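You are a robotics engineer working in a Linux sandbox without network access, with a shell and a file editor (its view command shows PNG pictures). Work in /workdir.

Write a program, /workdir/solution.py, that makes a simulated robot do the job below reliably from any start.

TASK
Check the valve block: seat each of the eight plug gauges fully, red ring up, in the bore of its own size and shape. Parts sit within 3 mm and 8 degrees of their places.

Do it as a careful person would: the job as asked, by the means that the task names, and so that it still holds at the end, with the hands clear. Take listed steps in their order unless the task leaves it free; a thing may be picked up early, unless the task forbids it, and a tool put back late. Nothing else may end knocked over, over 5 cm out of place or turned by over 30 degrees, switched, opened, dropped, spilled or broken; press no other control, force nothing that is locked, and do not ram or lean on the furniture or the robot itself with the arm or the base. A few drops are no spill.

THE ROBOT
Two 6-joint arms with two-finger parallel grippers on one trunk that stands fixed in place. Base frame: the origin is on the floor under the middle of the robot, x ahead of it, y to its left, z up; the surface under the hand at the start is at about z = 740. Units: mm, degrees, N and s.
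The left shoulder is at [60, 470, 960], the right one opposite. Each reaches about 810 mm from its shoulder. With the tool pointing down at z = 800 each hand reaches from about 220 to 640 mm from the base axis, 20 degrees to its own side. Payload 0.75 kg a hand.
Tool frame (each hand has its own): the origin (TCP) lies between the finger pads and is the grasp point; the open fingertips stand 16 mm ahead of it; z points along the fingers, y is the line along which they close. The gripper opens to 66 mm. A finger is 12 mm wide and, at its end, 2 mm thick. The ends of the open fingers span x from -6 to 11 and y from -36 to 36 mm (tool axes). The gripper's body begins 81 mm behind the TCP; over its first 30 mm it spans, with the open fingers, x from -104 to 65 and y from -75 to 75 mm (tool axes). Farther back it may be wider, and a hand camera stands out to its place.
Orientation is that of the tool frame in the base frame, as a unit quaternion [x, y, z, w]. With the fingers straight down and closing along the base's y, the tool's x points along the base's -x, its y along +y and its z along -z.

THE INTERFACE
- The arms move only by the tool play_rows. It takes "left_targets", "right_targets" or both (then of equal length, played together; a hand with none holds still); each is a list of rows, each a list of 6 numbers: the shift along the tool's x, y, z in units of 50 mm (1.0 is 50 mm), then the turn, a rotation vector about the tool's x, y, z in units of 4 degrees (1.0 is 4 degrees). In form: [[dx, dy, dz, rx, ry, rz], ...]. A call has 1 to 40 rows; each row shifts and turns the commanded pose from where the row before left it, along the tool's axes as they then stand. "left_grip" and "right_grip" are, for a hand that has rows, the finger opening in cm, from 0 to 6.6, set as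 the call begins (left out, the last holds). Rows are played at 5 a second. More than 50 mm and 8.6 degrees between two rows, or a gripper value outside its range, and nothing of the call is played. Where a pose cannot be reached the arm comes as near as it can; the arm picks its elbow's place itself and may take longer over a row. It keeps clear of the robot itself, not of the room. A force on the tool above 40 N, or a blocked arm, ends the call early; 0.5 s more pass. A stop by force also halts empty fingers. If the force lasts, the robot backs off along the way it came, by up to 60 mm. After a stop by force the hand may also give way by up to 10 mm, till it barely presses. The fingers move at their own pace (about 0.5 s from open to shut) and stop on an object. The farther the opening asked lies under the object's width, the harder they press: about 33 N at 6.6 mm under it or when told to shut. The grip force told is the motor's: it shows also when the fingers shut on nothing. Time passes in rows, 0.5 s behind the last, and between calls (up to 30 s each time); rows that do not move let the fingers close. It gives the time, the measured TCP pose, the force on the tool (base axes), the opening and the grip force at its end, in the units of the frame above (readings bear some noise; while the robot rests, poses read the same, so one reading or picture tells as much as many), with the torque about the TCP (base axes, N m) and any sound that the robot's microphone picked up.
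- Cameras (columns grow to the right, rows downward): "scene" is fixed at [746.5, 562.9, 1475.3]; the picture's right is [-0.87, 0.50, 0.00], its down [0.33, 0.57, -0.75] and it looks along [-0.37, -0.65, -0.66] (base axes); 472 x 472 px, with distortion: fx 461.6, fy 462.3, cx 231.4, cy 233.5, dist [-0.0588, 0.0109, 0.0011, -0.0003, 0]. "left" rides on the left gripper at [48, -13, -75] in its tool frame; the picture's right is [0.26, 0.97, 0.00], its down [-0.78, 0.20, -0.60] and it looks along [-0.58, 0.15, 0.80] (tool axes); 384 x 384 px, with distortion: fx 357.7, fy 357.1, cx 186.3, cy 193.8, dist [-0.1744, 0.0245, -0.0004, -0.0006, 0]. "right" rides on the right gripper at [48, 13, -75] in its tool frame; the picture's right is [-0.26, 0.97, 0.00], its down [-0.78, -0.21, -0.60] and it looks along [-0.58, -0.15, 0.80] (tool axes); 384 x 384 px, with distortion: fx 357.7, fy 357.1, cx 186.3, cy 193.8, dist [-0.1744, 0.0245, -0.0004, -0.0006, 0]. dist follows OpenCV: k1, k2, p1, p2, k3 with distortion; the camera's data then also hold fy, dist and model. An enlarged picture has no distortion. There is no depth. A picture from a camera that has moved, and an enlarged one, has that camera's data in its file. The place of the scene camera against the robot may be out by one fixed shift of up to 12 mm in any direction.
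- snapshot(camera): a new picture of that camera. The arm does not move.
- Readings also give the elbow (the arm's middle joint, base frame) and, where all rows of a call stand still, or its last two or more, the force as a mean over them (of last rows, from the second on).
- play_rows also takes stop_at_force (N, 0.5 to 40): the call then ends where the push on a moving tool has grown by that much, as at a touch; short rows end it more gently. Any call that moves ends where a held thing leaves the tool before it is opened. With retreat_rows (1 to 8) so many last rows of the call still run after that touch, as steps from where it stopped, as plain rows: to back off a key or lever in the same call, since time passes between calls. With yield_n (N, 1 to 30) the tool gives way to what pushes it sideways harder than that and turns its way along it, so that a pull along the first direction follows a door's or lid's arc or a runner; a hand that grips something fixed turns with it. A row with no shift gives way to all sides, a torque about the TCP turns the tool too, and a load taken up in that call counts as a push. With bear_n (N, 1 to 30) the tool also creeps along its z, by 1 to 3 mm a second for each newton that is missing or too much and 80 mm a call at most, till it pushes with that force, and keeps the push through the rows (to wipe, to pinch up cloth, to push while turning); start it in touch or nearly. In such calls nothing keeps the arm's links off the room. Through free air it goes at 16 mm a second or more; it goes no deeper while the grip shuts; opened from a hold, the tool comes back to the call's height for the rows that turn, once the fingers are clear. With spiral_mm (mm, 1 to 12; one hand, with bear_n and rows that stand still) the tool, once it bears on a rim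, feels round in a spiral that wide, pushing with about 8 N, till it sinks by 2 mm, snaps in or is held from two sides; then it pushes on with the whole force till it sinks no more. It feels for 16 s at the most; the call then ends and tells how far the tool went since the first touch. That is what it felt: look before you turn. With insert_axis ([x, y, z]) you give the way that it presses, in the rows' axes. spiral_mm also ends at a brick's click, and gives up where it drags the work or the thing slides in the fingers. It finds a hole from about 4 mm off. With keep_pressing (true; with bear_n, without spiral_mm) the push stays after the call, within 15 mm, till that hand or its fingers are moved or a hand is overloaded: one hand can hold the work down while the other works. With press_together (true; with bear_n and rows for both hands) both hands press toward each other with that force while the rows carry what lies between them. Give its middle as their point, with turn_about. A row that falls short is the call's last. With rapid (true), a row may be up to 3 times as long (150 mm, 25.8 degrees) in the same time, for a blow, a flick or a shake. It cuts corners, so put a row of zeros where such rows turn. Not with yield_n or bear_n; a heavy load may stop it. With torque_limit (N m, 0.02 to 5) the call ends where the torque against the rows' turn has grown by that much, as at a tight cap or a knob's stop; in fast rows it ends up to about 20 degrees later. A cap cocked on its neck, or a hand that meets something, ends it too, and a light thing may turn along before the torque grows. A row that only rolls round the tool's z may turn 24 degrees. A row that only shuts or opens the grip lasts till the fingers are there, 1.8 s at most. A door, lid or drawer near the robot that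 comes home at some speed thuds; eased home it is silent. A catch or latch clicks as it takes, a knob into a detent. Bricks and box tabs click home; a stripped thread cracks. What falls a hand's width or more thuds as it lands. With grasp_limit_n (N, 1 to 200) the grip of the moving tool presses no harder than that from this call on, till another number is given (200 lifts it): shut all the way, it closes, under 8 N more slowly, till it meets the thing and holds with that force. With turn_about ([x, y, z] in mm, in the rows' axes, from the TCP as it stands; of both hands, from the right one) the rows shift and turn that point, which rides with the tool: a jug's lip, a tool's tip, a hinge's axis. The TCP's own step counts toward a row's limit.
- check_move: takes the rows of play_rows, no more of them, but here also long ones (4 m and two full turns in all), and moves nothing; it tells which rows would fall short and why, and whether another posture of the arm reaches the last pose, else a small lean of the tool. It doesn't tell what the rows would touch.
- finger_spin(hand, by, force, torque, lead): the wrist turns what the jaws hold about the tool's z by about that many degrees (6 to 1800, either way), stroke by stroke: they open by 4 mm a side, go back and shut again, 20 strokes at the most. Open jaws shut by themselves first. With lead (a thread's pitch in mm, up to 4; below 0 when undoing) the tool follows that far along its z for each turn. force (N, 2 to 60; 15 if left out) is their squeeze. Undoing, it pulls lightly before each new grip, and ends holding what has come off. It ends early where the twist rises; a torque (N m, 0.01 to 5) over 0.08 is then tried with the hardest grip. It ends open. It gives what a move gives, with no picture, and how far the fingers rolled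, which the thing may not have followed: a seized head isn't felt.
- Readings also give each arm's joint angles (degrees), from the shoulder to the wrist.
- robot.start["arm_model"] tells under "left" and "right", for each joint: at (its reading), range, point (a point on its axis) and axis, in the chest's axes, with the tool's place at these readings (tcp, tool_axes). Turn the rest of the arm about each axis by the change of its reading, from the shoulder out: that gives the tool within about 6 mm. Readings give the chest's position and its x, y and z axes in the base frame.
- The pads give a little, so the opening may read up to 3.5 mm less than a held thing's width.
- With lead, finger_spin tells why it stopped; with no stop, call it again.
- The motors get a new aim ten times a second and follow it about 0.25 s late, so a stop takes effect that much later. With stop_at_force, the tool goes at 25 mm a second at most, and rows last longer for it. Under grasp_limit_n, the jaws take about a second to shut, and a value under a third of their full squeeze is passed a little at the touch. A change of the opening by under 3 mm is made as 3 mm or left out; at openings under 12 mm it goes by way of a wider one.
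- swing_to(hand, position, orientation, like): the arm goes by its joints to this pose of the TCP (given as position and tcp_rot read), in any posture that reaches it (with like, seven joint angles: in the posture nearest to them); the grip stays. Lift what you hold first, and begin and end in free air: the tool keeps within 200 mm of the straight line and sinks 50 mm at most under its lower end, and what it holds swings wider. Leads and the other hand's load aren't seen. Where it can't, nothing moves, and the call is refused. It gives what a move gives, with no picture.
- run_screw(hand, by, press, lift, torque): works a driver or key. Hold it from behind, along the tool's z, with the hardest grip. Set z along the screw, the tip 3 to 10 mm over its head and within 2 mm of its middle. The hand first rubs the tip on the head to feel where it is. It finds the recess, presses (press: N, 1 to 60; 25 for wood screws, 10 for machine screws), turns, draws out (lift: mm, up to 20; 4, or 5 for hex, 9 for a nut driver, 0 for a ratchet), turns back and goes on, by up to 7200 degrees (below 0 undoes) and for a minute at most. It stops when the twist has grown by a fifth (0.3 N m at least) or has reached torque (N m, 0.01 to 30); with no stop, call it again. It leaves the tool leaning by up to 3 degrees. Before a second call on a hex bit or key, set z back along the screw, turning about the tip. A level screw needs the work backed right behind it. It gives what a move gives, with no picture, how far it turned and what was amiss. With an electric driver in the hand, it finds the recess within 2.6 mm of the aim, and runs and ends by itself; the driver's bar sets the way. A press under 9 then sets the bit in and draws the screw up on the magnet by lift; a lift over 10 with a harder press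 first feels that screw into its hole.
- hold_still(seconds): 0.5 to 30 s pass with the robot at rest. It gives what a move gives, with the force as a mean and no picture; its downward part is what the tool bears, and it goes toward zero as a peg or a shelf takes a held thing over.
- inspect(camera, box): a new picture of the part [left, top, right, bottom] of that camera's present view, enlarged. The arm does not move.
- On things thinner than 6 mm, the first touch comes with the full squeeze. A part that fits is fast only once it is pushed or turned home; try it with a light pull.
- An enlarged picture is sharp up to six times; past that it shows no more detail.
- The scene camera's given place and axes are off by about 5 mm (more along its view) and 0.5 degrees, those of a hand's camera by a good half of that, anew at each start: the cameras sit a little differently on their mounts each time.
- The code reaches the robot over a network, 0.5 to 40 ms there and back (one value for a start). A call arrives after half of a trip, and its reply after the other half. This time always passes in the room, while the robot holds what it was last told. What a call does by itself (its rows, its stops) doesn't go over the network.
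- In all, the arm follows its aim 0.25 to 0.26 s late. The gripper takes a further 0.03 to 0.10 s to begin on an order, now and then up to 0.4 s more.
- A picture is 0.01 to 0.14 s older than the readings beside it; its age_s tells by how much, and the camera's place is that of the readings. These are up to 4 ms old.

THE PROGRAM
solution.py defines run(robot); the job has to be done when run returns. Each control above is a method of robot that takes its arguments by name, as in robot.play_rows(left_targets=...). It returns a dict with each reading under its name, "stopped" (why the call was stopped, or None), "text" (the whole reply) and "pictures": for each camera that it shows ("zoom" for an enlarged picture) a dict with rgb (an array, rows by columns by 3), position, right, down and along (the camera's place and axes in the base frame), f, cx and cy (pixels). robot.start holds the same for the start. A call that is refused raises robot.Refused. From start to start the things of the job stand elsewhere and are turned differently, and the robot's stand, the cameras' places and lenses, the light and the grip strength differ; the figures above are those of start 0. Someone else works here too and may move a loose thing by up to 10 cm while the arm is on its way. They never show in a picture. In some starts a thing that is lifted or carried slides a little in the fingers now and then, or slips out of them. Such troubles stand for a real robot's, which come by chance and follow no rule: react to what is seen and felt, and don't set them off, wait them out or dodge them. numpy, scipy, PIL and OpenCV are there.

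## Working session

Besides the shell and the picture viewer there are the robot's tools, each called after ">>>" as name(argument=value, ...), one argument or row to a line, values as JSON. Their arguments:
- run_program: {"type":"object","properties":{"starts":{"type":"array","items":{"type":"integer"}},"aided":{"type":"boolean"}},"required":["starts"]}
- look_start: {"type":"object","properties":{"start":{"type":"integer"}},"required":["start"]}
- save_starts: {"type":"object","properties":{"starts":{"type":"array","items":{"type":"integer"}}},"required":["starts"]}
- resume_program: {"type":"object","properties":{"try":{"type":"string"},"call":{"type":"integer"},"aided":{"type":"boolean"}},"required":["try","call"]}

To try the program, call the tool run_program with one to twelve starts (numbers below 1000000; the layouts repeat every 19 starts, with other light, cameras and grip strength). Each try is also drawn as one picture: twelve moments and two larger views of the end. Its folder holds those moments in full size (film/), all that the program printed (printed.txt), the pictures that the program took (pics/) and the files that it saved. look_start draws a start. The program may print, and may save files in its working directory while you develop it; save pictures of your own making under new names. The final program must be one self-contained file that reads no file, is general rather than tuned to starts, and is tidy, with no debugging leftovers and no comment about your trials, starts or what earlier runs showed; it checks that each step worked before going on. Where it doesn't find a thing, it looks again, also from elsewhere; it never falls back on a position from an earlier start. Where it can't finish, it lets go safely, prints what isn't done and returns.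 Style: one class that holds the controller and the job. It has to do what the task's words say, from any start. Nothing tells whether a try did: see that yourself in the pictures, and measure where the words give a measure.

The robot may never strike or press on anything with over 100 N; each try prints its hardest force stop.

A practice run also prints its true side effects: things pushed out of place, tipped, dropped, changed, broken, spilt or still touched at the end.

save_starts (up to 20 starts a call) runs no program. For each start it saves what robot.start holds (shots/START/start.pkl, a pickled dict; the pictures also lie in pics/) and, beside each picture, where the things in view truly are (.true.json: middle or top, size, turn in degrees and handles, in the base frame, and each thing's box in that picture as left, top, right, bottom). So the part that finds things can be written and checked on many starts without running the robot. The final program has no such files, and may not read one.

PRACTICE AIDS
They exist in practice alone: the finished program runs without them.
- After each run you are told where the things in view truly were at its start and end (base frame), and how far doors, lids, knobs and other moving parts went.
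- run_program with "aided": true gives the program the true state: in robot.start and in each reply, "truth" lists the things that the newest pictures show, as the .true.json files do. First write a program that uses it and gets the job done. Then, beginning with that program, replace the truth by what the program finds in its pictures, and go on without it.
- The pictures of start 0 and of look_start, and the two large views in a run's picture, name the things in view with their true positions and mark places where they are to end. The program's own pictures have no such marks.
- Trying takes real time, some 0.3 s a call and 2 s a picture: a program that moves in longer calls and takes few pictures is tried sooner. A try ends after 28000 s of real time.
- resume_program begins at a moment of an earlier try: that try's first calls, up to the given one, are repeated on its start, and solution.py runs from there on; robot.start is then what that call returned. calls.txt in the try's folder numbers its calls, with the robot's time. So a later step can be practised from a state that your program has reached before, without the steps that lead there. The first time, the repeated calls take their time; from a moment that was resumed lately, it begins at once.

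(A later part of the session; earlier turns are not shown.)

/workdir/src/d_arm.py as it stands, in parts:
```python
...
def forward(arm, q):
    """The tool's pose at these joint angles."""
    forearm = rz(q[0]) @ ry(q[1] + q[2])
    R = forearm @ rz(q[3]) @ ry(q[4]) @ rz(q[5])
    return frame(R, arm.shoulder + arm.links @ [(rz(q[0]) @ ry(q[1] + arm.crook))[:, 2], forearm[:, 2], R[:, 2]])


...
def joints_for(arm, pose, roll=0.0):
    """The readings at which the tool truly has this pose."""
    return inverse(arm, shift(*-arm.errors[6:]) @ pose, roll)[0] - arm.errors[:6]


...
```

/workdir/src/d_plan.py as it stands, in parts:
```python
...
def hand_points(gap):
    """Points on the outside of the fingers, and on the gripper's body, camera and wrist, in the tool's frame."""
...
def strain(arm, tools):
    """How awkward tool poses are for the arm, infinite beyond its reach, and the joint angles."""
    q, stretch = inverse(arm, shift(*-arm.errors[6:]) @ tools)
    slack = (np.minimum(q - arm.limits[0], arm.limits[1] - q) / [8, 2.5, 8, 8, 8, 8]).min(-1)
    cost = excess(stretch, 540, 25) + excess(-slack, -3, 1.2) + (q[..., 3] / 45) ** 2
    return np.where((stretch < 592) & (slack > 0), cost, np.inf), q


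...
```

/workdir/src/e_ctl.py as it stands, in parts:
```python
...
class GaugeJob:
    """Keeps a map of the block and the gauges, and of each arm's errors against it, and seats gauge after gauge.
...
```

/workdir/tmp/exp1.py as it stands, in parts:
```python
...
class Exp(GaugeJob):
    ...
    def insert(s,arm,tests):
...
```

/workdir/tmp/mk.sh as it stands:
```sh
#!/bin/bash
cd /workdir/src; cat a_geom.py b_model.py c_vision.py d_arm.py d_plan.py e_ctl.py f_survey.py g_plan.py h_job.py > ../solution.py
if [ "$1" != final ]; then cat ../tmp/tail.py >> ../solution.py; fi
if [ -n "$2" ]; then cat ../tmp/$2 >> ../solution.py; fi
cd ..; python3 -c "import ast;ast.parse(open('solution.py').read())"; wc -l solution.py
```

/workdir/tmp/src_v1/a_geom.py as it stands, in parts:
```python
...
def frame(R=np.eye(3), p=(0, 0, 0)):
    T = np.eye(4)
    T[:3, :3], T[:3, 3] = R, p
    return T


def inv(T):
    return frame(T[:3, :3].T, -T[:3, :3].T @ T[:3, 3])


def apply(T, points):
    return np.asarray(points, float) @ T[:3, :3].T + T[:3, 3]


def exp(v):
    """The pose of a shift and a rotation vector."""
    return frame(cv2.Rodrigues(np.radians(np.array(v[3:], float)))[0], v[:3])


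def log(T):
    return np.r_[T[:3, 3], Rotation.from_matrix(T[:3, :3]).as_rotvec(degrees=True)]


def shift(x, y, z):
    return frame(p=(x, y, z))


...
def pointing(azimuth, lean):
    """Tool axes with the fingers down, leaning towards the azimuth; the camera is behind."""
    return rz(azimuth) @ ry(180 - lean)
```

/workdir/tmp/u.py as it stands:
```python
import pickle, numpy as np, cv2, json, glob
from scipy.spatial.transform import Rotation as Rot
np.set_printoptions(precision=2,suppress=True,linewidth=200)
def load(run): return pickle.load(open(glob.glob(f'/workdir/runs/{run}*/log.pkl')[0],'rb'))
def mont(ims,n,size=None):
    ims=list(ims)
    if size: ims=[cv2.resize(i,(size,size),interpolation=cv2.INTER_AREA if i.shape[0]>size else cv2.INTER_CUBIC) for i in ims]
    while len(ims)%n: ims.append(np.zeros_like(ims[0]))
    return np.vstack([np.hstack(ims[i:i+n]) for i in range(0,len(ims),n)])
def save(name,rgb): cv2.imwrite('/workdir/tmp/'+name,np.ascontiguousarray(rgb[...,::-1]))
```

View /workdir/runs/032_start19/film.png

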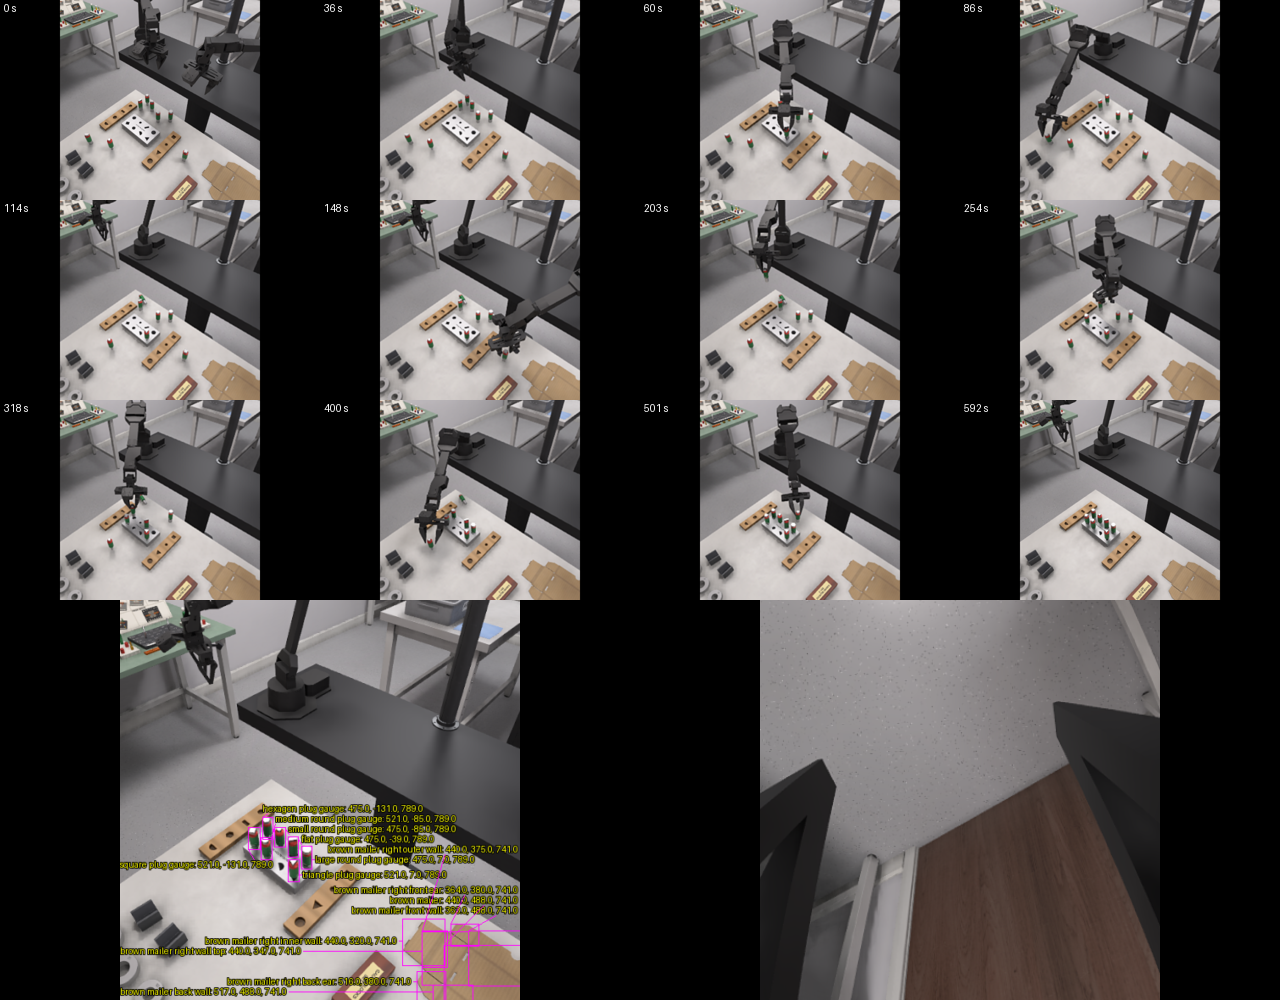

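```bash
cd /workdir && sed -n 96,104p runs/032_start19/calls.txt | cut -c1-260; echo; grep -v '^    #' runs/032_start31/trace.txt | sed -n '/STAND flat/,$p' | grep -v 'block \[' | cut -c1-175 | head -70
```

```text
96 96.0 s inspect
97 96.7 s swing_to
98 97.5 s swing_to
99 98.2 s swing_to
100 99.2 s hold_still
101 101.0 s play_rows
102 101.0 s inspect
103 101.9 s swing_to
104 102.6 s swing_to

STAND flat [343.2  73.9 740. ] t=379 c=427
    play 430 4 free  OFF [-30.    1.  -29.1  -1.    0.2  -0.2] q [-54.4  15.2 120.6 -19.6   0.   20.5] 
    play 435 1 stroke tip [-0.6 -0.1  7.   0.2  0.1 -0.1]  
    play 436 4 push tip [ 4.1  3.2  2.1  0.3 -0.6 -0.1] OFF [-7.4 -0.3 -1.2  0.2 -0.6 -0.1] q [-53.9  25.9 121.2   4.  -12.   -2.7] 
    play 441 1 stroke tip [ 0.  -0.6  4.2 -0.1  0.1  0.2]  
    play 444 1 push tip [-0.1 -0.   2.3  0.   0.1  0.2]  
PICK flat left lean 10 az 119 [342.6  74.8 740. ] t=398 c=448
    play 457 5 push   gap 22.3
!! play the left arm was stopped: stopped in row 6 (left hand): the held thing left the tool; the commanded pose is now the measured one
!! play the gauge has left the fingers
SURVEY t=415 c=460
  G None [307.1  37.2 752.4] tilt 91 margin 0.00 truth WRONG flat [-0.1 -0.6  0.4] yaw -37 tilt 90
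PICK None left lean 65 az -96 [343.2  56.5 752.8] t=421 c=472
    play 480 5 free  OFF [ 16.   -0.2 -28.8   0.2   0.4   0. ] q [-72.3  45.   75.9  26.9  67.7  67.9] 
!! stroke the left arm was stopped: stopped (left hand): the arm was blocked (hand on the robot's body); the commanded pose is now the measured one
SURVEY t=437 c=483
    play 484 6 free  OFF [ 5.6  3.4 -9.2 -1.2  0.1 -0.8] q [-72.1  37.2  73.9  25.6  74.1  71.9] 
  G None [306.9  37.1 752.1] tilt 90 margin 0.00 truth WRONG flat [-0.2 -0.8  0.1] yaw -29 tilt 90
DRAG left -90 t=449 c=497
SURVEY t=468 c=511
  G None [316.8  18.6 752.5] tilt 91 margin 0.00 truth WRONG flat [-0.4 -0.2  1.5] yaw 89 tilt 90
PICK None right lean 65 az 147 [353.3  37.3 753.2] t=475 c=524
    play 532 6 free  OFF [ 17.5   0.1 -40.2  -0.2   0.5  -0.4] q [  72.4   39.2   87.7  -36.2   39.9 -115.4] 
SURVEY t=491 c=534
    play 535 5 free  OFF [  4.9  -4.5 -18.    0.2  -0.2  -1. ] q [  73.    31.5   84.5  -30.7   49.8 -123.2] 
  G None [316.7  18.5 752.2] tilt 91 margin 0.00 truth WRONG flat [-0.5 -0.4  1.2] yaw 89 tilt 90
DRAG right -75 t=505 c=548
    play 562 11 push  OFF [-4.3 -0.  -5.5 -0.5 -0.3  0.1] q [ 68.2  52.5  62.8 -13.7  52.   44.1] 
SURVEY t=524 c=562
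  G None [318.9  63.1 751.8] tilt 91 margin 0.00 truth WRONG flat [-0.3 -0.8  0.8] yaw -51 tilt 90
DRAG left 90 t=532 c=575
SURVEY t=555 c=590
  G None [313.1  73.  750.4] tilt 90 margin 0.00 truth WRONG flat [-1.1 -0.8 -0.6] yaw -4 tilt 90
DRAG right 75 t=566 c=604
SURVEY t=588 c=618
  G None [314.1  75.7 751.2] tilt 90 margin 0.00 truth WRONG flat [-1.  -0.2  0.2] yaw 89 tilt 90
PICK None left lean 65 az -100 [350.5  94.5 751.3] t=597 c=631
    play 638 5 free  OFF [ 13.8   0.6 -30.3  -0.2   0.3   0.3] q [-70.4  38.7  88.4  29.4  60.3  66.3] 
!! stroke the left arm was stopped: stopped (left hand): the arm was blocked (hand on the robot's body); the commanded pose is now the measured one
SURVEY t=612 c=641
    play 642 6 free  OFF [ 4.5  4.  -7.4 -1.2  0.  -0.6] q [-70.2  30.5  86.4  27.1  67.   71.3] 
  G None [314.1  75.7 751.2] tilt 91 margin 0.00 truth WRONG flat [-1.1 -0.2  0.2] yaw 89 tilt 90
DRAG right -75 t=622 c=654
    play 655 23 free  OFF [ 5.3  2.4  0.4 -0.2  0.4 -0.5] q [ 73.9  32.9  83.2 -11.9  47.7  48.2] 
SURVEY t=642 c=668
  G None [318.8  70.4 752. ] tilt 91 margin 0.00 truth WRONG flat [-0.4 -0.4  1. ] yaw 89 tilt 90
PICK None right lean 65 az 145 [355.2  89.3 752.5] t=650 c=681
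    play 689 6 free  OFF [ 18.1  -1.5 -36.3   0.2  -0.2  -0.2] q [  73.7   47.9   70.5  -31.2   47.4 -121.2] 
SURVEY t=666 c=691
    play 692 6 free  OFF [  6.3  -2.3 -12.6  -0.4  -0.5  -0.1] q [  73.8   42.2   65.8  -27.7   57.6 -126.5] 
  G None [318.6  70.  751.3] tilt 90 margin 0.00 truth WRONG flat [-0.6 -0.8  0.3] yaw -37 tilt 90
DRAG left -90 t=680 c=705
SURVEY t=699 c=719
  G None [316.1  54.5 752.1] tilt 90 margin 0.00 truth WRONG flat [-0.  -0.4  1.1] yaw -88 tilt 90
SURVEY t=706 c=732
  G None [316.   54.3 751.8] tilt 90 margin 0.00 truth WRONG flat [-0.2 -0.6  0.8] yaw 89 tilt 90
END t=706 c=743 pictures 356 cpu 51
```

```bash
cd /workdir && cat tmp/dev.py | head -60; python3 - <<'E'
import pickle
s=pickle.load(open('shots/0/start.pkl','rb')); print(s['arm_model']['right']); print(s.keys())
E
```

```text
import sys; sys.path.insert(0,'/workdir/tmp')
from u import *
for f in ('a_geom','b_model','c_vision'): exec(open(f'/workdir/src/{f}.py').read())
def campose(p):
    R=np.array([p['right'],p['down'],p['along']]).T; u,_,v=np.linalg.svd(R); return frame(u@v,p['position'])
def overlay(view,fits,s=2):
    im=cv2.resize(np.clip(view.rgb,0,255).astype(np.uint8),None,fx=s,fy=s,interpolation=cv2.INTER_CUBIC)
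    for f in fits:
        if not hasattr(f,'edges'): continue
        for u,r in zip(project(view,apply(f.pose,f.edges.points)),f.res):
            col=(255,0,255) if np.isnan(r) else (255,255,0) if abs(r)<.25 else (0,160,255)
            if np.abs(u).max()<3000: cv2.circle(im,tuple(np.round(((u+.5)*s-.5)*16).astype(int).tolist()),18,col,-1,shift=4,lineType=cv2.LINE_AA)
    return im
{'at': [51.53, 14.44, 0.0, 76.91, 0.02, 89.88, 51.22], 'range': [[-175.0, 175.0], [-104.0, 70.0], [0.0, 0.0], [2.0, 178.0], [-175.0, 175.0], [-105.0, 126.0], [-175.0, 175.0]], 'point': [[60.0, -470.0, -48.0], [60.0, -470.0, 0.0], [60.0, -470.0, 0.0], [142.4, -366.3, 275.7], [266.8, -209.7, 271.0], [329.0, -131.5, 268.6], [327.6, -133.2, 163.9]], 'axis': [[0.0, 0.0, 1.0], [-0.783, 0.6221, 0.0], [0.0, 0.0, 0.0], [-0.783, 0.6221, 0.0], [0.6219, 0.7827, -0.0236], [-0.783, 0.6221, 0.0003], [-0.0136, -0.0166, -0.9998]], 'slides': [False, False, False, False, False, False, False], 'tcp': [326.3, -134.8, 68.9], 'tool_axes': [[-0.9999, -0.0045, 0.0128], [-0.0047, 0.9999, -0.0165], [-0.0128, -0.0166, -0.9998]]}
dict_keys(['stopped', 'text', 't', 'left_position', 'left_tcp_rot', 'left_force', 'left_wrist_torque', 'left_finger_gap', 'left_gripper_force', 'left_joint angles', 'left_elbow', 'right_position', 'right_tcp_rot', 'right_force', 'right_wrist_torque', 'right_finger_gap', 'right_gripper_force', 'right_joint angles', 'right_elbow', 'chest position', 'chest axes', 'pictures', 'arm_model'])
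```

```bash
cd /workdir && cat > tmp/exp7.py <<'E'
def run(robot):
    j=GaugeJob(robot); arm=j.arms[1]; T0=forward(arm,arm.q)
    def rows(a,b,n):
        way=log(inv(a)@b); P=[exp(way*k/n) for k in range(n+1)]
        return [(log(inv(c)@d)/[50,50,50,4,4,4]).tolist() for c,d in zip(P,P[1:])]
    a=frame(pointing(0,0),[330,-200,1000]); b=frame(pointing(0,0),[330,-200,700]); c=frame(pointing(0,0),[130,-200,700])
    r=robot.check_move(right_targets=rows(T0,a,1)+rows(a,b,3)+rows(b,c,20)); print(r.keys()); print(r['text'])
    a=frame(pointing(0,0),[150,-200,1000]); b=frame(pointing(0,0),[150,-200,800])
    r=robot.check_move(right_targets=rows(T0,a,1)+rows(a,b,20)); print(r['text'])
E
tmp/mk.sh dev exp7.py; python3 - <<'E'
import sys; sys.path.insert(0,'tmp')
from PIL import Image
import glob
fs=[glob.glob(f'shots/{s}/pics/*scene*.png')[0] for s in (0,16,5,3)]
W=Image.new('RGB',(944,944))
for i,f in enumerate(fs): W.paste(Image.open(f),((i%2)*472,(i//2)*472))
W.save('tmp/z.png')
E
```

```text
1533 solution.py
```

>>> run_program(
  starts=[0],
  aided=true,
)

```text
start 0: the program ran to its end; ended at 0 s after 2 calls; force stops 0; side effects: none; picture: runs/033_start0/film.png
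truly, at the start (base frame, mm): square plug gauge middle [481.0, 199.0, 781.0], turned 107.0 degrees; small round plug gauge middle [662.0, -86.0, 781.0], turned -6.0 degrees; triangle plug gauge middle [362.0, -108.0, 781.0], turned -114.0 degrees; large round plug gauge middle [350.0, 11.0, 781.0], turned 89.0 degrees; medium round plug gauge middle [346.0, -159.0, 781.0], turned 128.0 degrees; flat plug gauge middle [398.0, -161.0, 781.0], turned 172.0 degrees; hexagon plug gauge middle [396.0, -34.0, 781.0], turned -2.0 degrees; half round plug gauge middle [713.0, -187.0, 781.0], turned -45.0 degrees; gauge holder middle [508.0, 93.0, 748.0], turned -90.0 degrees; valve block middle [498.0, -62.0, 753.0], turned -90.0 degrees; gauge holder middle [508.0, -217.0, 748.0], turned -90.0 degrees; brown mailer right inner wall middle [440.0, 320.0, 741.0], turned to 0.0 degrees (shut 90.0, open 0.0); brown mailer right wall top middle [440.0, 347.0, 741.0], turned to 0.0 degrees (shut 90.0, open 0.0); brown mailer right front ear middle [364.0, 380.0, 741.0], turned to -0.0 degrees (shut 90.0, open 0.0); brown mailer right outer wall middle [440.0, 375.0, 741.0], turned to -0.0 degrees (shut 90.0, open 0.0); gauge block case middle [603.0, 278.0, 752.0], turned -4.0 degrees
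truly, at the end (base frame, mm): square plug gauge middle [481.0, 199.0, 781.0], turned 107.0 degrees; small round plug gauge middle [662.0, -86.0, 781.0], turned -6.0 degrees; triangle plug gauge middle [362.0, -108.0, 781.0], turned -114.0 degrees; large round plug gauge middle [350.0, 11.0, 781.0], turned 89.0 degrees; medium round plug gauge middle [346.0, -159.0, 781.0], turned 128.0 degrees; flat plug gauge middle [398.0, -161.0, 781.0], turned 172.0 degrees; hexagon plug gauge middle [396.0, -34.0, 781.0], turned -2.0 degrees; half round plug gauge middle [713.0, -187.0, 781.0], turned -45.0 degrees; gauge holder middle [508.0, 93.0, 748.0], turned -90.0 degrees; valve block middle [498.0, -62.0, 753.0], turned -90.0 degrees; gauge holder middle [508.0, -217.0, 748.0], turned -90.0 degrees; brown mailer right inner wall middle [440.0, 320.0, 741.0], turned to 0.0 degrees (shut 90.0, open 0.0); brown mailer right wall top middle [440.0, 347.0, 741.0], turned to 0.0 degrees (shut 90.0, open 0.0); brown mailer right front ear middle [364.0, 380.0, 741.0], turned to -0.0 degrees (shut 90.0, open 0.0); brown mailer right outer wall middle [440.0, 375.0, 741.0], turned to -0.0 degrees (shut 90.0, open 0.0); gauge block case middle [603.0, 278.0, 752.0], turned -4.0 degrees
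truly, parts that move: brown mailer right inner wall turns from 90 (shut) to 0 (open) degrees: 0 at the start, 0 to 0 on the way, 0 at the end; brown mailer right wall top turns from 90 (shut) to 0 (open) degrees: 0 at the start, 0 to 0 on the way, 0 at the end; brown mailer right front ear turns from 90 (shut) to 0 (open) degrees: -0 at the start, -0 to -0 on the way, -0 at the end; brown mailer right outer wall turns from 90 (shut) to 0 (open) degrees: -0 at the start, -0 to -0 on the way, -0 at the end
dict_keys(['stopped', 'text', 'right hand would fall short', 'truth', 'pictures'])
right hand would fall short: row 14, 15, 16, 17, 18, 19, 20, 21, 22, 23, 24 (row 14: the arm would meet the robot's body; short by 10.0 mm and 0.0 degrees; no clear posture reaches the last pose from here)
right hand would fall short: row 17, 18, 19, 20, 21 (row 17: the arm would meet the robot's body; short by 9.0 mm and 0.0 degrees; no clear posture reaches the last pose from here)
```

View /workdir/tmp/z.png

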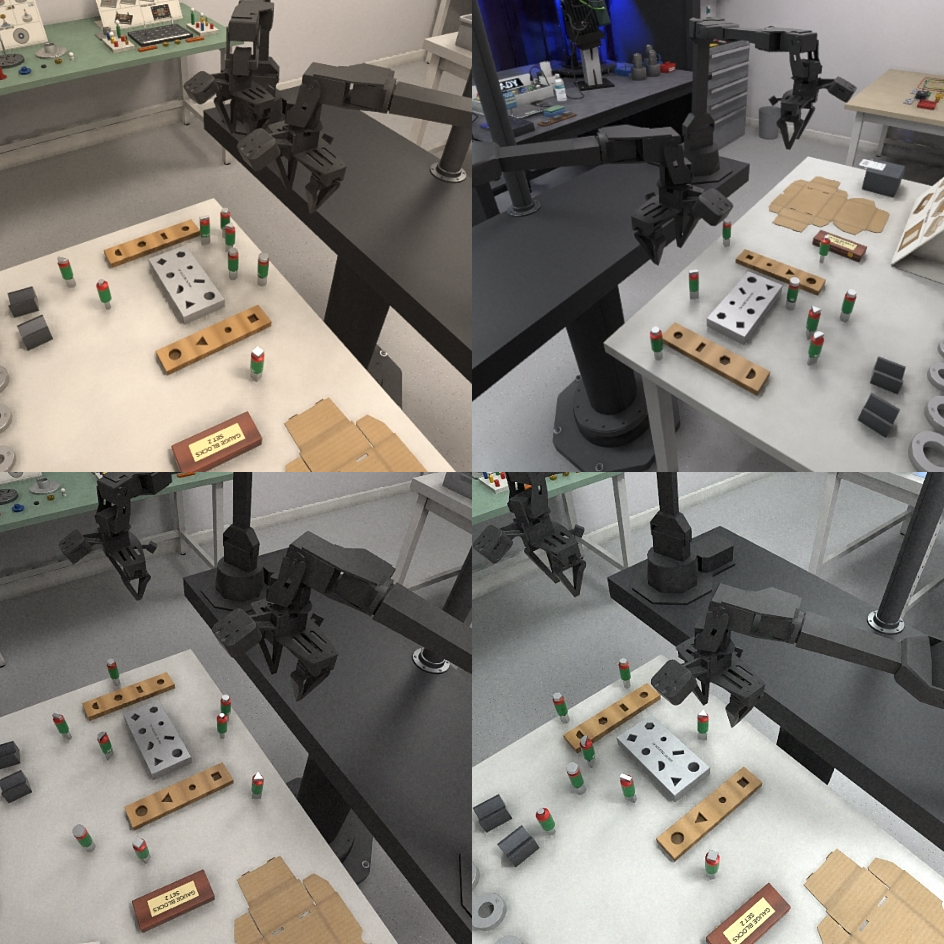

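```bash
cd /workdir && cat > tmp/exp7.py <<'E'
def run(robot):
    import re
    j=GaugeJob(robot); R=[]; rng=np.random.default_rng(0)
    def rows(a,b,n):
        way=log(inv(a)@b); P=[exp(way*k/n) for k in range(n+1)]
        return [(log(inv(c)@d)/[50,50,50,4,4,4]).tolist() for c,d in zip(P,P[1:])]
    while len(R)<260:
        arm=j.arms[len(R)%2]; T0=forward(arm,arm.q)
        p=np.array([rng.uniform(215,330),rng.uniform(-300,300),rng.uniform(750,800)])
        az=rng.uniform(-180,180); lean=rng.choice([0,20,37,45,52,58,65,72])*rng.choice([1,1,-1]); b=frame(pointing(az,lean),p)
        pts=apply(b,np.vstack(hand_points(44)))
        if not 120<pts[:,0].min()<200 or not np.isfinite(strain(arm,np.array([b,shift(0,0,130)@b]))[0]).all(): continue
        a=shift(0,0,130)@b
        path=[forward(arm,q) for q in np.linspace(arm.q,joints_for(arm,a),9)]
        rr=sum([rows(c,d,1) for c,d in zip(path,path[1:])],[])+rows(a,b,26)
        try: t=robot.check_move(**{arm.name+'_targets':rr})['text']
        except robot.Refused as e: t='REFUSED '+str(e)
        R.append((arm.name,b,az,lean,t))
    pickle.dump(R,open('beam.pkl','wb'))
E
tmp/mk.sh dev exp7.py
```

```text
1543 solution.py
```

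>>> run_program(
  starts=[0],
)

```text
start 0: the program ran to its end; ended at 9 s after 260 calls; force stops 0; side effects: none; picture: runs/034_start0/film.png
truly, at the start (base frame, mm): square plug gauge middle [481.0, 199.0, 781.0], turned 107.0 degrees; small round plug gauge middle [662.0, -86.0, 781.0], turned -6.0 degrees; triangle plug gauge middle [362.0, -108.0, 781.0], turned -114.0 degrees; large round plug gauge middle [350.0, 11.0, 781.0], turned 89.0 degrees; medium round plug gauge middle [346.0, -159.0, 781.0], turned 128.0 degrees; flat plug gauge middle [398.0, -161.0, 781.0], turned 172.0 degrees; hexagon plug gauge middle [396.0, -34.0, 781.0], turned -2.0 degrees; half round plug gauge middle [713.0, -187.0, 781.0], turned -45.0 degrees; gauge holder middle [508.0, 93.0, 748.0], turned -90.0 degrees; valve block middle [498.0, -62.0, 753.0], turned -90.0 degrees; gauge holder middle [508.0, -217.0, 748.0], turned -90.0 degrees; brown mailer right inner wall middle [440.0, 320.0, 741.0], turned to 0.0 degrees (shut 90.0, open 0.0); brown mailer right wall top middle [440.0, 347.0, 741.0], turned to 0.0 degrees (shut 90.0, open 0.0); brown mailer right front ear middle [364.0, 380.0, 741.0], turned to -0.0 degrees (shut 90.0, open 0.0); brown mailer right outer wall middle [440.0, 375.0, 741.0], turned to -0.0 degrees (shut 90.0, open 0.0); gauge block case middle [603.0, 278.0, 752.0], turned -4.0 degrees
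truly, at the end (base frame, mm): square plug gauge middle [481.0, 199.0, 781.0], turned 107.0 degrees; small round plug gauge middle [662.0, -86.0, 781.0], turned -6.0 degrees; triangle plug gauge middle [362.0, -108.0, 781.0], turned -114.0 degrees; large round plug gauge middle [350.0, 11.0, 781.0], turned 89.0 degrees; medium round plug gauge middle [346.0, -159.0, 781.0], turned 128.0 degrees; flat plug gauge middle [398.0, -161.0, 781.0], turned 172.0 degrees; hexagon plug gauge middle [396.0, -34.0, 781.0], turned -2.0 degrees; half round plug gauge middle [713.0, -187.0, 781.0], turned -45.0 degrees; gauge holder middle [508.0, 93.0, 748.0], turned -90.0 degrees; valve block middle [498.0, -62.0, 753.0], turned -90.0 degrees; gauge holder middle [508.0, -217.0, 748.0], turned -90.0 degrees; brown mailer right inner wall middle [440.0, 320.0, 741.0], turned to 0.0 degrees (shut 90.0, open 0.0); brown mailer right wall top middle [440.0, 347.0, 741.0], turned to 0.0 degrees (shut 90.0, open 0.0); brown mailer right front ear middle [364.0, 380.0, 741.0], turned to -0.0 degrees (shut 90.0, open 0.0); brown mailer right outer wall middle [440.0, 375.0, 741.0], turned to -0.0 degrees (shut 90.0, open 0.0); gauge block case middle [603.0, 278.0, 752.0], turned -4.0 degrees
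truly, parts that move: brown mailer right inner wall turns from 90 (shut) to 0 (open) degrees: 0 at the start, 0 to 0 on the way, 0 at the end; brown mailer right wall top turns from 90 (shut) to 0 (open) degrees: 0 at the start, 0 to 0 on the way, 0 at the end; brown mailer right front ear turns from 90 (shut) to 0 (open) degrees: -0 at the start, -0 to -0 on the way, -0 at the end; brown mailer right outer wall turns from 90 (shut) to 0 (open) degrees: -0 at the start, -0 to -0 on the way, -0 at the end
```

```bash
cd /workdir && cat > tmp/b1.py <<'E'
import pickle,re,numpy as np
for f in ('a_geom','b_model','d_arm','d_plan'): exec(open(f'/workdir/src/{f}.py').read())
np.set_printoptions(precision=0,suppress=True,linewidth=200)
R=pickle.load(open('/workdir/runs/034_start0/beam.pkl','rb'))
from collections import Counter
print(Counter(re.sub(r'[\d.,]+ ?','',r[4])[:130] for r in R).most_common(8))
D=[]
for name,b,az,lean,t in R:
    m=re.search(r"\(row (\d+): the arm would meet the robot's body",t)
    if m and int(m[1])>9: k=int(m[1])-8; D.append((b,130-5*k,az,lean))
    elif 'short' not in t or 'no row' in t: D.append((b,None,az,lean))
print(len(D),sum(d[1] is None for d in D))
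P=np.vstack(hand_points(66)); nf=len(hand_points(66)[0])
def dist(T,X,Z):
    p=apply(T,P); d=np.c_[p[:,0]-X,p[:,2]-Z]; v=np.where((d>0).any(1),np.linalg.norm(np.maximum(d,0),axis=1),d.max(1)); return v.min(),P[v.argmin()]
for X in (150,160,165,170,175,180):
  for Z in (828,833,838):
    a=np.array([dist(shift(0,0,h+2.5)@b,X,Z)[0] for b,h,_,_ in D if h is not None]); c=np.array([dist(b,X,Z)[0] for b,h,_,_ in D if h is None])
    print(X,Z,'hit pct',np.percentile(a,[0,10,50,90,100]),'free pct',np.percentile(c,[0,5,20]))
L=sorted([(*dist(shift(0,0,h+2.5)@b,170,833),az,lean,h) for b,h,az,lean in D if h is not None],key=lambda r:-r[0])
for r in L[:12]+L[-5:]: print('%.0f'%r[0],r[1],'az %.0f lean %d h %d'%r[2:])
E
python3 tmp/b1.py
```

```text
[('every row is in reach', 174), ("left hand would fall short: row (row : the arm would meet the robot's body; short by mm and degrees; no clear posture reaches the ", 31), ("right hand would fall short: row (row : the arm would meet the robot's body; short by mm and degrees; no clear posture reaches the", 27), ('right hand would fall short: row (row : the arm would meet the other arm; short by mm and degrees; another posture of the arm reac', 12), ('left hand would fall short: row (row : the arm would meet the other arm; short by mm and degrees; another posture of the arm reach', 5), ("left hand would fall short: row (row : the arm can't take that pose from this posture; short by mm and degrees; no clear posture r", 2), ('left hand would fall short: row (row : the arm would meet the other arm; short by mm and degrees; no clear posture reaches the las', 2), ('right hand would fall short: row (row : the arm would meet the other arm; short by mm and degrees; no clear posture reaches the la', 2)]
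232 174
150 828 hit pct [-18. -13.   6.  22.  26.] free pct [-11.   1.  14.]
150 833 hit pct [-22. -16.   2.  21.  25.] free pct [-14.   0.  12.]
150 838 hit pct [-25. -17.   1.  20.  23.] free pct [-14.  -2.  11.]
160 828 hit pct [-28. -20.   2.  13.  16.] free pct [-16.  -5.   7.]
160 833 hit pct [-28. -21.  -1.  12.  16.] free pct [-16.  -9.   5.]
160 838 hit pct [-28. -23.  -4.  11.  14.] free pct [-21.  -9.   3.]
165 828 hit pct [-33. -25.  -0.   8.  14.] free pct [-21.  -9.   5.]
165 833 hit pct [-33. -25.  -3.   7.  11.] free pct [-21. -10.   2.]
165 838 hit pct [-33. -26.  -6.   6.  10.] free pct [-21. -14.  -0.]
170 828 hit pct [-36. -26.  -4.   5.   9.] free pct [-26. -13.   2.]
170 833 hit pct [-38. -30.  -5.   3.   8.] free pct [-26. -14.  -0.]
170 838 hit pct [-38. -30.  -8.   2.   6.] free pct [-26. -15.  -3.]
175 828 hit pct [-41. -27.  -9.   0.   7.] free pct [-31. -18.  -2.]
175 833 hit pct [-41. -31.  -9.  -1.   4.] free pct [-31. -18.  -3.]
175 838 hit pct [-43. -35. -10.  -2.   2.] free pct [-31. -19.  -5.]
180 828 hit pct [-46. -30. -13.  -2.   2.] free pct [-35. -20.  -6.]
180 833 hit pct [-46. -32. -14.  -5.   2.] free pct [-36. -23.  -7.]
180 838 hit pct [-46. -36. -14.  -6.  -1.] free pct [-36. -23.  -8.]
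8 [ 24. -62. -62.] az -45 lean 0 h 15
6 [ 20. -59. -44.] az -67 lean 0 h 5
5 [-21. -59. -44.] az -105 lean 20 h 35
3 [ 71. -29. -64.] az -58 lean 20 h 25
3 [-16. -55. -29.] az -106 lean 20 h 10
3 [ -9. -46.  -8.] az -94 lean 0 h 35
3 [ 15.  49. -16.] az 67 lean -37 h 15
2 [ 13. -46.  -8.] az -62 lean -37 h 25
2 [ 18.  55. -29.] az 83 lean 0 h 20
2 [-21.  59. -44.] az 101 lean 20 h 20
2 [-104.   54. -111.] az 168 lean -37 h 50
2 [13. 46. -8.] az 65 lean -20 h 55
-30 [ 65.  75. -81.] az 59 lean 52 h 30
-30 [ 65.  75. -81.] az 81 lean 72 h 60
-33 [  65.  -75. -111.] az -61 lean 65 h 35
-36 [-104.  -75. -111.] az -112 lean -72 h 65
-38 [-104.  -75. -111.] az -114 lean -45 h 15
```

```bash
cd /workdir && cat tmp/p1.py tmp/u.py | cut -c1-260; grep -h 'free.*OFF' runs/03[12]*/trace.txt | python3 -c "
import sys,re,numpy as np
v=np.array([[float(x) for x in re.search(r'OFF \[(.*?)\]',l)[1].split()] for l in sys.stdin]); print(np.sort(np.linalg.norm(v[:,:3],axis=1)).round()); print(np.sort(np.linalg.norm(v[:,3:],axis=1)).round()[-20:])"; for f in runs/02[56]*/trace.txt runs/03[12]*/trace.txt; do grep -v '^    #' $f | grep -A3 '^STAND' | grep push | cut -c1-60; done | awk '{print}' | sed 's/.*tip//' | tr '\n' ' '
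```

```text
from dev import *
import time
for f in('d_arm','d_plan'): exec(open(f'../src/{f}.py').read())
DETOUR=8
exec('class P:\n'+open('../src/g_plan.py').read())
off={'square':45,'triangle':-30,'hexagon':30,'half round':90}
for s in map(int,sys.argv[1:]):
    st=pickle.load(open(f'../shots/{s}/start.pkl','rb'))
    t=json.load(open(f'../shots/{s}/pics/000_scene.true.json')); t=t if isinstance(t,list) else t['things']
    j=P(); j.arms=[new_arm(h,st) for h in('left','right')]; j.gauges=[]; j.note=lambda *a:None
    for a in j.arms: a.eye=shift(48,13*a.side,-75)
    for x in t:
        if x['name']=='valve block': j.block=Record(pose=shift(*x['centre'][:2],766))
        if 'plug' in x['name']:
            k=x['name'][:-11]; j.gauges.append(Record(kind=k,seated=False,shunned=np.zeros((2,len(LEANS),72)),pose=frame(rz(x['yaw']+off.get(k,0)),[*x['centre'][:2],740])))
    j.spots=[np.array([*(j.block.pose[:2,3]+d),740]) for d in[(x,y) for x in(-140,-90,90) for y in(-80,0,80)]]
    out=[];t0=time.time()
    for n in range(14):
        c=j.choose()
        if c is None: break
        arm,g,hand,ix=c; pc=j.pick_costs(arm,g,g.pose,hand[None,None])[0,0]; H=spun([hand]); g.pose=None
        sc,turn=j.seat_costs(arm,g,H,j.posts(g)); 
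        tag='%s%s%d:%.0f'%(g.kind[:3],arm.name[0].upper(),LEANS[ix[1]],pc)
        if sc[0,0]>DETOUR:
            tc,pose=j.stand_costs(arm,g,H)
            if tc[0,0]<sc[0,0]: g.pose=pose[0,0]; out.append(tag+'>T%.0f'%tc[0,0]); continue
        g.pose=j.seat_pose(g.kind)@turn[0,0]; g.seated=True; out.append(tag+'+%.0f'%sc[0,0])
    print(s,sum(g.seated for g in j.gauges),' '.join(out),'%.0fs'%(time.time()-t0),flush=True)
import pickle, numpy as np, cv2, json, glob
from scipy.spatial.transform import Rotation as Rot
np.set_printoptions(precision=2,suppress=True,linewidth=200)
def load(run): return pickle.load(open(glob.glob(f'/workdir/runs/{run}*/log.pkl')[0],'rb'))
def mont(ims,n,size=None):
    ims=list(ims)
    if size: ims=[cv2.resize(i,(size,size),interpolation=cv2.INTER_AREA if i.shape[0]>size else cv2.INTER_CUBIC) for i in ims]
    while len(ims)%n: ims.append(np.zeros_like(ims[0]))
    return np.vstack([np.hstack(ims[i:i+n]) for i in range(0,len(ims),n)])
def save(name,rgb): cv2.imwrite('/workdir/tmp/'+name,np.ascontiguousarray(rgb[...,::-1]))
[ 1.  3.  4.  5.  5.  5.  5.  5.  5.  5.  5.  5.  5.  5.  6.  6.  6.  6.
  6.  6.  6.  6.  6.  6.  6.  6.  6.  6.  6.  6.  6.  7.  7.  7.  8.  9.
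 10. 11. 13. 14. 19. 23. 33. 33. 36. 41. 42. 44. 47. 55.]
[  1.   1.   1.   1.   1.   1.   1.   1.   1.   1.   1.   1.   1.   1.
   2.   2.   2.   3.   3. 102.]
 [-0.4  2.5 -0.2  0.3 -0.2  0.1]    [-5.1 11.8  0.9  1.3  1.1  0.3] OFF [  [ 0.2 -1.6  1.3 -0.5 -0.  -0.3] OFF   [ 0.9  2.1 22.8  0.9  1.3  2.1] OFF   [ 0.4 -0.6 -0.1 -0.1 -0.2 -0.1]    [ 2.1  2.8  1.7  0.2 -0.3  0.1] OFF   [-2.   3.8  0.4  0.7  0.4  0.2] OFF   [-1.   1.3  2.1  0.4 -0.1  0.1] OFF   [-1.2 -3.   6.6  0.4  0.3 -0.2] OFF  [-2.   2.1 -0.5  0.4  0.4  0.2]    [ 1.2  3.8  0.2  0.3 -0.4  0.7] OFF   [-0.3 -0.1 -1.9 -0.1  0.   0.1]    [-2.6 -0.8  1.3 -0.1  0.7  0. ] OFF   [ 0.9  5.6  0.8  0.9  0.  -0.1] OFF   [ 3.   2.1  0.3  0.5 -0.9  0.3]    [13.5 -5.1 11.1 -1.4 -2.6  0.4] OFF   [-0.7 -0.1 -0.2 -0.1  0.1 -0.1]    [-1.3 -0.3  1.8 -0.   0.2  0.1] OFF   [ 4.3  0.8  2.1 -0.3 -0.8  0.4] OFF   [ 0.5 -3.7  0.3 -0.8 -0.2 -0.2] OFF   [-0.1 -0.3  0.7 -0.1  0.1 -0.1]    [ 0.2 -0.9 -0.5 -0.  -0.   0.1]    [ 4.1  3.2  2.1  0.3 -0.6 -0.1] OFF   [-0.6 -0.1  0.2 -0.1 -0.   0. ]    [ 1.4 -0.1  1.3 -0.1 -0.2  0.1] OFF   [ 4.5 -3.2  2.  -0.8 -0.8  0.1] OFF  
```

```bash
cd /workdir && for f in runs/02[56]*/trace.txt runs/03[12]*/trace.txt; do python3 - $f <<'E'
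import sys,re,numpy as np
L=[l for l in open(sys.argv[1]).read().split('\n') if not l.startswith('    #')]; head=''
for i,l in enumerate(L):
    if l and l[0]!=' ': head=l
    m=re.search(r'OFF \[(.*?)\]',l)
    if m:
        v=np.array(m[1].split(),float)
        if (np.linalg.norm(v[:3])>9 and 'free' in l or np.linalg.norm(v[3:])>3 or np.linalg.norm(v[:3])>12) and '032_start31' not in sys.argv[1]: print(sys.argv[1][5:16],head[:44],'|',l[9:150])
E
done
```

```text
025_start6/ STAND half round [ 402.9 -140.5  740. ] t=42 | 48 5 free  OFF [-43.6  -0.7 -43.2  -0.3   0.2   0. ] q [ 45.4  11.4 121.5  -8.5   0.3  11. ] 
025_start6/ STAND half round [ 402.9 -140.5  740. ] t=42 | 50 7 stroke tip [-3.  19.3 10.3  9.6  0.6 10.4] OFF [ -2.   -8.5  -1.2  -0.5   0.1 -14.1] q [ 44.   23.5 123.4  -1.6 -13.8 -10.7] 
025_start6/ PICK small round right lean 20 az 3 [ 345.2  | 447 27 free  OFF [-7.5 -4.2 -4.5  0.4 -1.3  1. ] q [ 26.7 -17.5 117.1  -4.1  77.1   4.5] 
025_start8/ STAND flat [261.2 145.2 740. ] t=403 c=412 | 417 7 stroke tip [ 0.9  2.  22.8  0.9  1.3  2.1] OFF [-11.2   1.  -11.4  -0.7  -0.   -2.5] q [-60.6  13.5 148.4   0.7 -34.   -6.3] 
025_start8/ STAND flat [261.2 145.2 740. ] t=403 c=412 | 418 9 push tip [ 0.9  2.1 22.8  0.9  1.3  2.1] OFF [-19.8   0.8 -18.1  -0.7  -0.1  -2.5] q [-60.7  13.6 148.5   0.7 -34.1  -6.3] 
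025_start8/ STAND flat [261.2 145.2 740. ] t=403 c=412 | 420 7 stroke  OFF [-17.6  -0.5 -20.6  -0.3   0.7  -2.5] q [-60.5   5.2 148.5   1.9 -25.   -7.1] 
026_start1/ PICK None right lean 65 az 157 [ 629.  -228. | 371 6 free  OFF [11.6 -7.  -7.1  0.9  1.6  0. ] q [  24.5   42.    91.1   21.5   14.2 -166.2] 
026_start1/ SURVEY t=384 c=375 | 376 9 free  OFF [ 7.2 -4.1 -8.4  0.6  1.5  0.1] q [  24.8   28.5   91.2   10.4   26.8 -154.3] 
026_start10 STAND half round [ 296.4 -270.   740. ] t=16 | 185 5 free  OFF [17.   0.6 31.1 -0.4 -0.7 -0.5] q [  41.7    0.9  149.7 -123.8    5.6  132.6] 
026_start10 PICK half round right lean 15 az 134 [ 300.7 | 186 3 free  OFF [15.8 -3.8 -1.5  0.6  2.3  0.2] q [ 41.5  -8.  149.6 -19.5  11.1  28.1] 
026_start10 PICK half round right lean 15 az 134 [ 300.7 | 187 36 free  OFF [-5.9 10.6 12.2 -1.2 -1.2  0.8] q [  28.5   17.9  109.9   10.9   67.9 -150.1] 
026_start10 PICK square right lean 0 az -133 [355.8 -71. | 436 24 free  OFF [10.1  2.7  2.9  0.4  0.3 -0.4] q [ 26.  -20.  120.6  -3.3  78.5   3.4] 
026_start14 STAND flat [255.1  26.9 740. ] t=391 c=330 | 333 4 free  OFF [-17.3  -3.1 -16.3   1.1   0.3  -0.1] q [ 67.8  22.3 113.7  21.9   1.  -24.7] 
026_start14 STAND flat [255.1  26.9 740. ] t=391 c=330 | 335 7 stroke  OFF [-27.8  -4.  -27.7   1.2   0.2   0.1] q [ 67.8  22.6 113.8  23.    0.8 -25.6] 
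026_start14 STAND flat [255.1  26.9 740. ] t=391 c=330 | 338 7 stroke tip [-0.2 -3.5 21.2  0.5 -0.  -0.1] OFF [-7.6 -4.1 -9.3 -0.2 -0.1  0.4] q [ 66.9  26.1 114.6 -17.6  -3.8  14.7] 
031_start16 PICK large round left lean 20 az 0 [530.2 14 | 260 17 free  OFF [-19.5  -2.4 -11.9   1.   -2.1  -0.7] q [-41.5  17.9  95.4   2.   41.5  -3. ] 
031_start16 STAND half round [336.9  72.5 740. ] t=361 c | 424 4 free  OFF [-33.1  -1.9 -32.8  -0.6   0.1   0.3] q [-54.1  13.5 122.2 -15.8   1.   20.9] 
032_start19 STAND half round [ 360.6 -116.9  740. ] t=90 | 101 5 push tip [13.5 -5.1 11.1 -1.4 -2.6  0.4] OFF [-18.3  -0.6  -0.6   0.1  -2.9  -0.7] q [ 50.3  26.3 127.6   2.7 -27.1   1.8] 
032_start21 PICK medium round right lean 20 az -1 [ 585. | 66 16 free  OFF [ 5.8 11.7 -3.1 -0.6 -0.1 -2.1] q [24.1 26.5 93.6  7.  39.7 -4. ] 
032_start21 STAND half round [371.6 271.7 740. ] t=115 c | 127 4 free  OFF [-20.1   3.  -29.2  -0.4   0.1  -0.3] q [-32.5   0.5 139.3  -6.4   1.7  10.8] 
032_start21 PICK half round left lean 20 az -108 [370.6  | 146 36 free  OFF [-53.4   1.5  14.8 -53.7  -5.4 -86.7] q [-31.1   2.8 138.   60.4  -0.  -48.3] 
032_start37 SURVEY t=247 c=277 | 278 22 free  OFF [-0.6 -0.2  1.1  2.6 -1.7  0. ] q [ 24.5 -21.7 121.9  -0.7  77.7   4.8] 
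```

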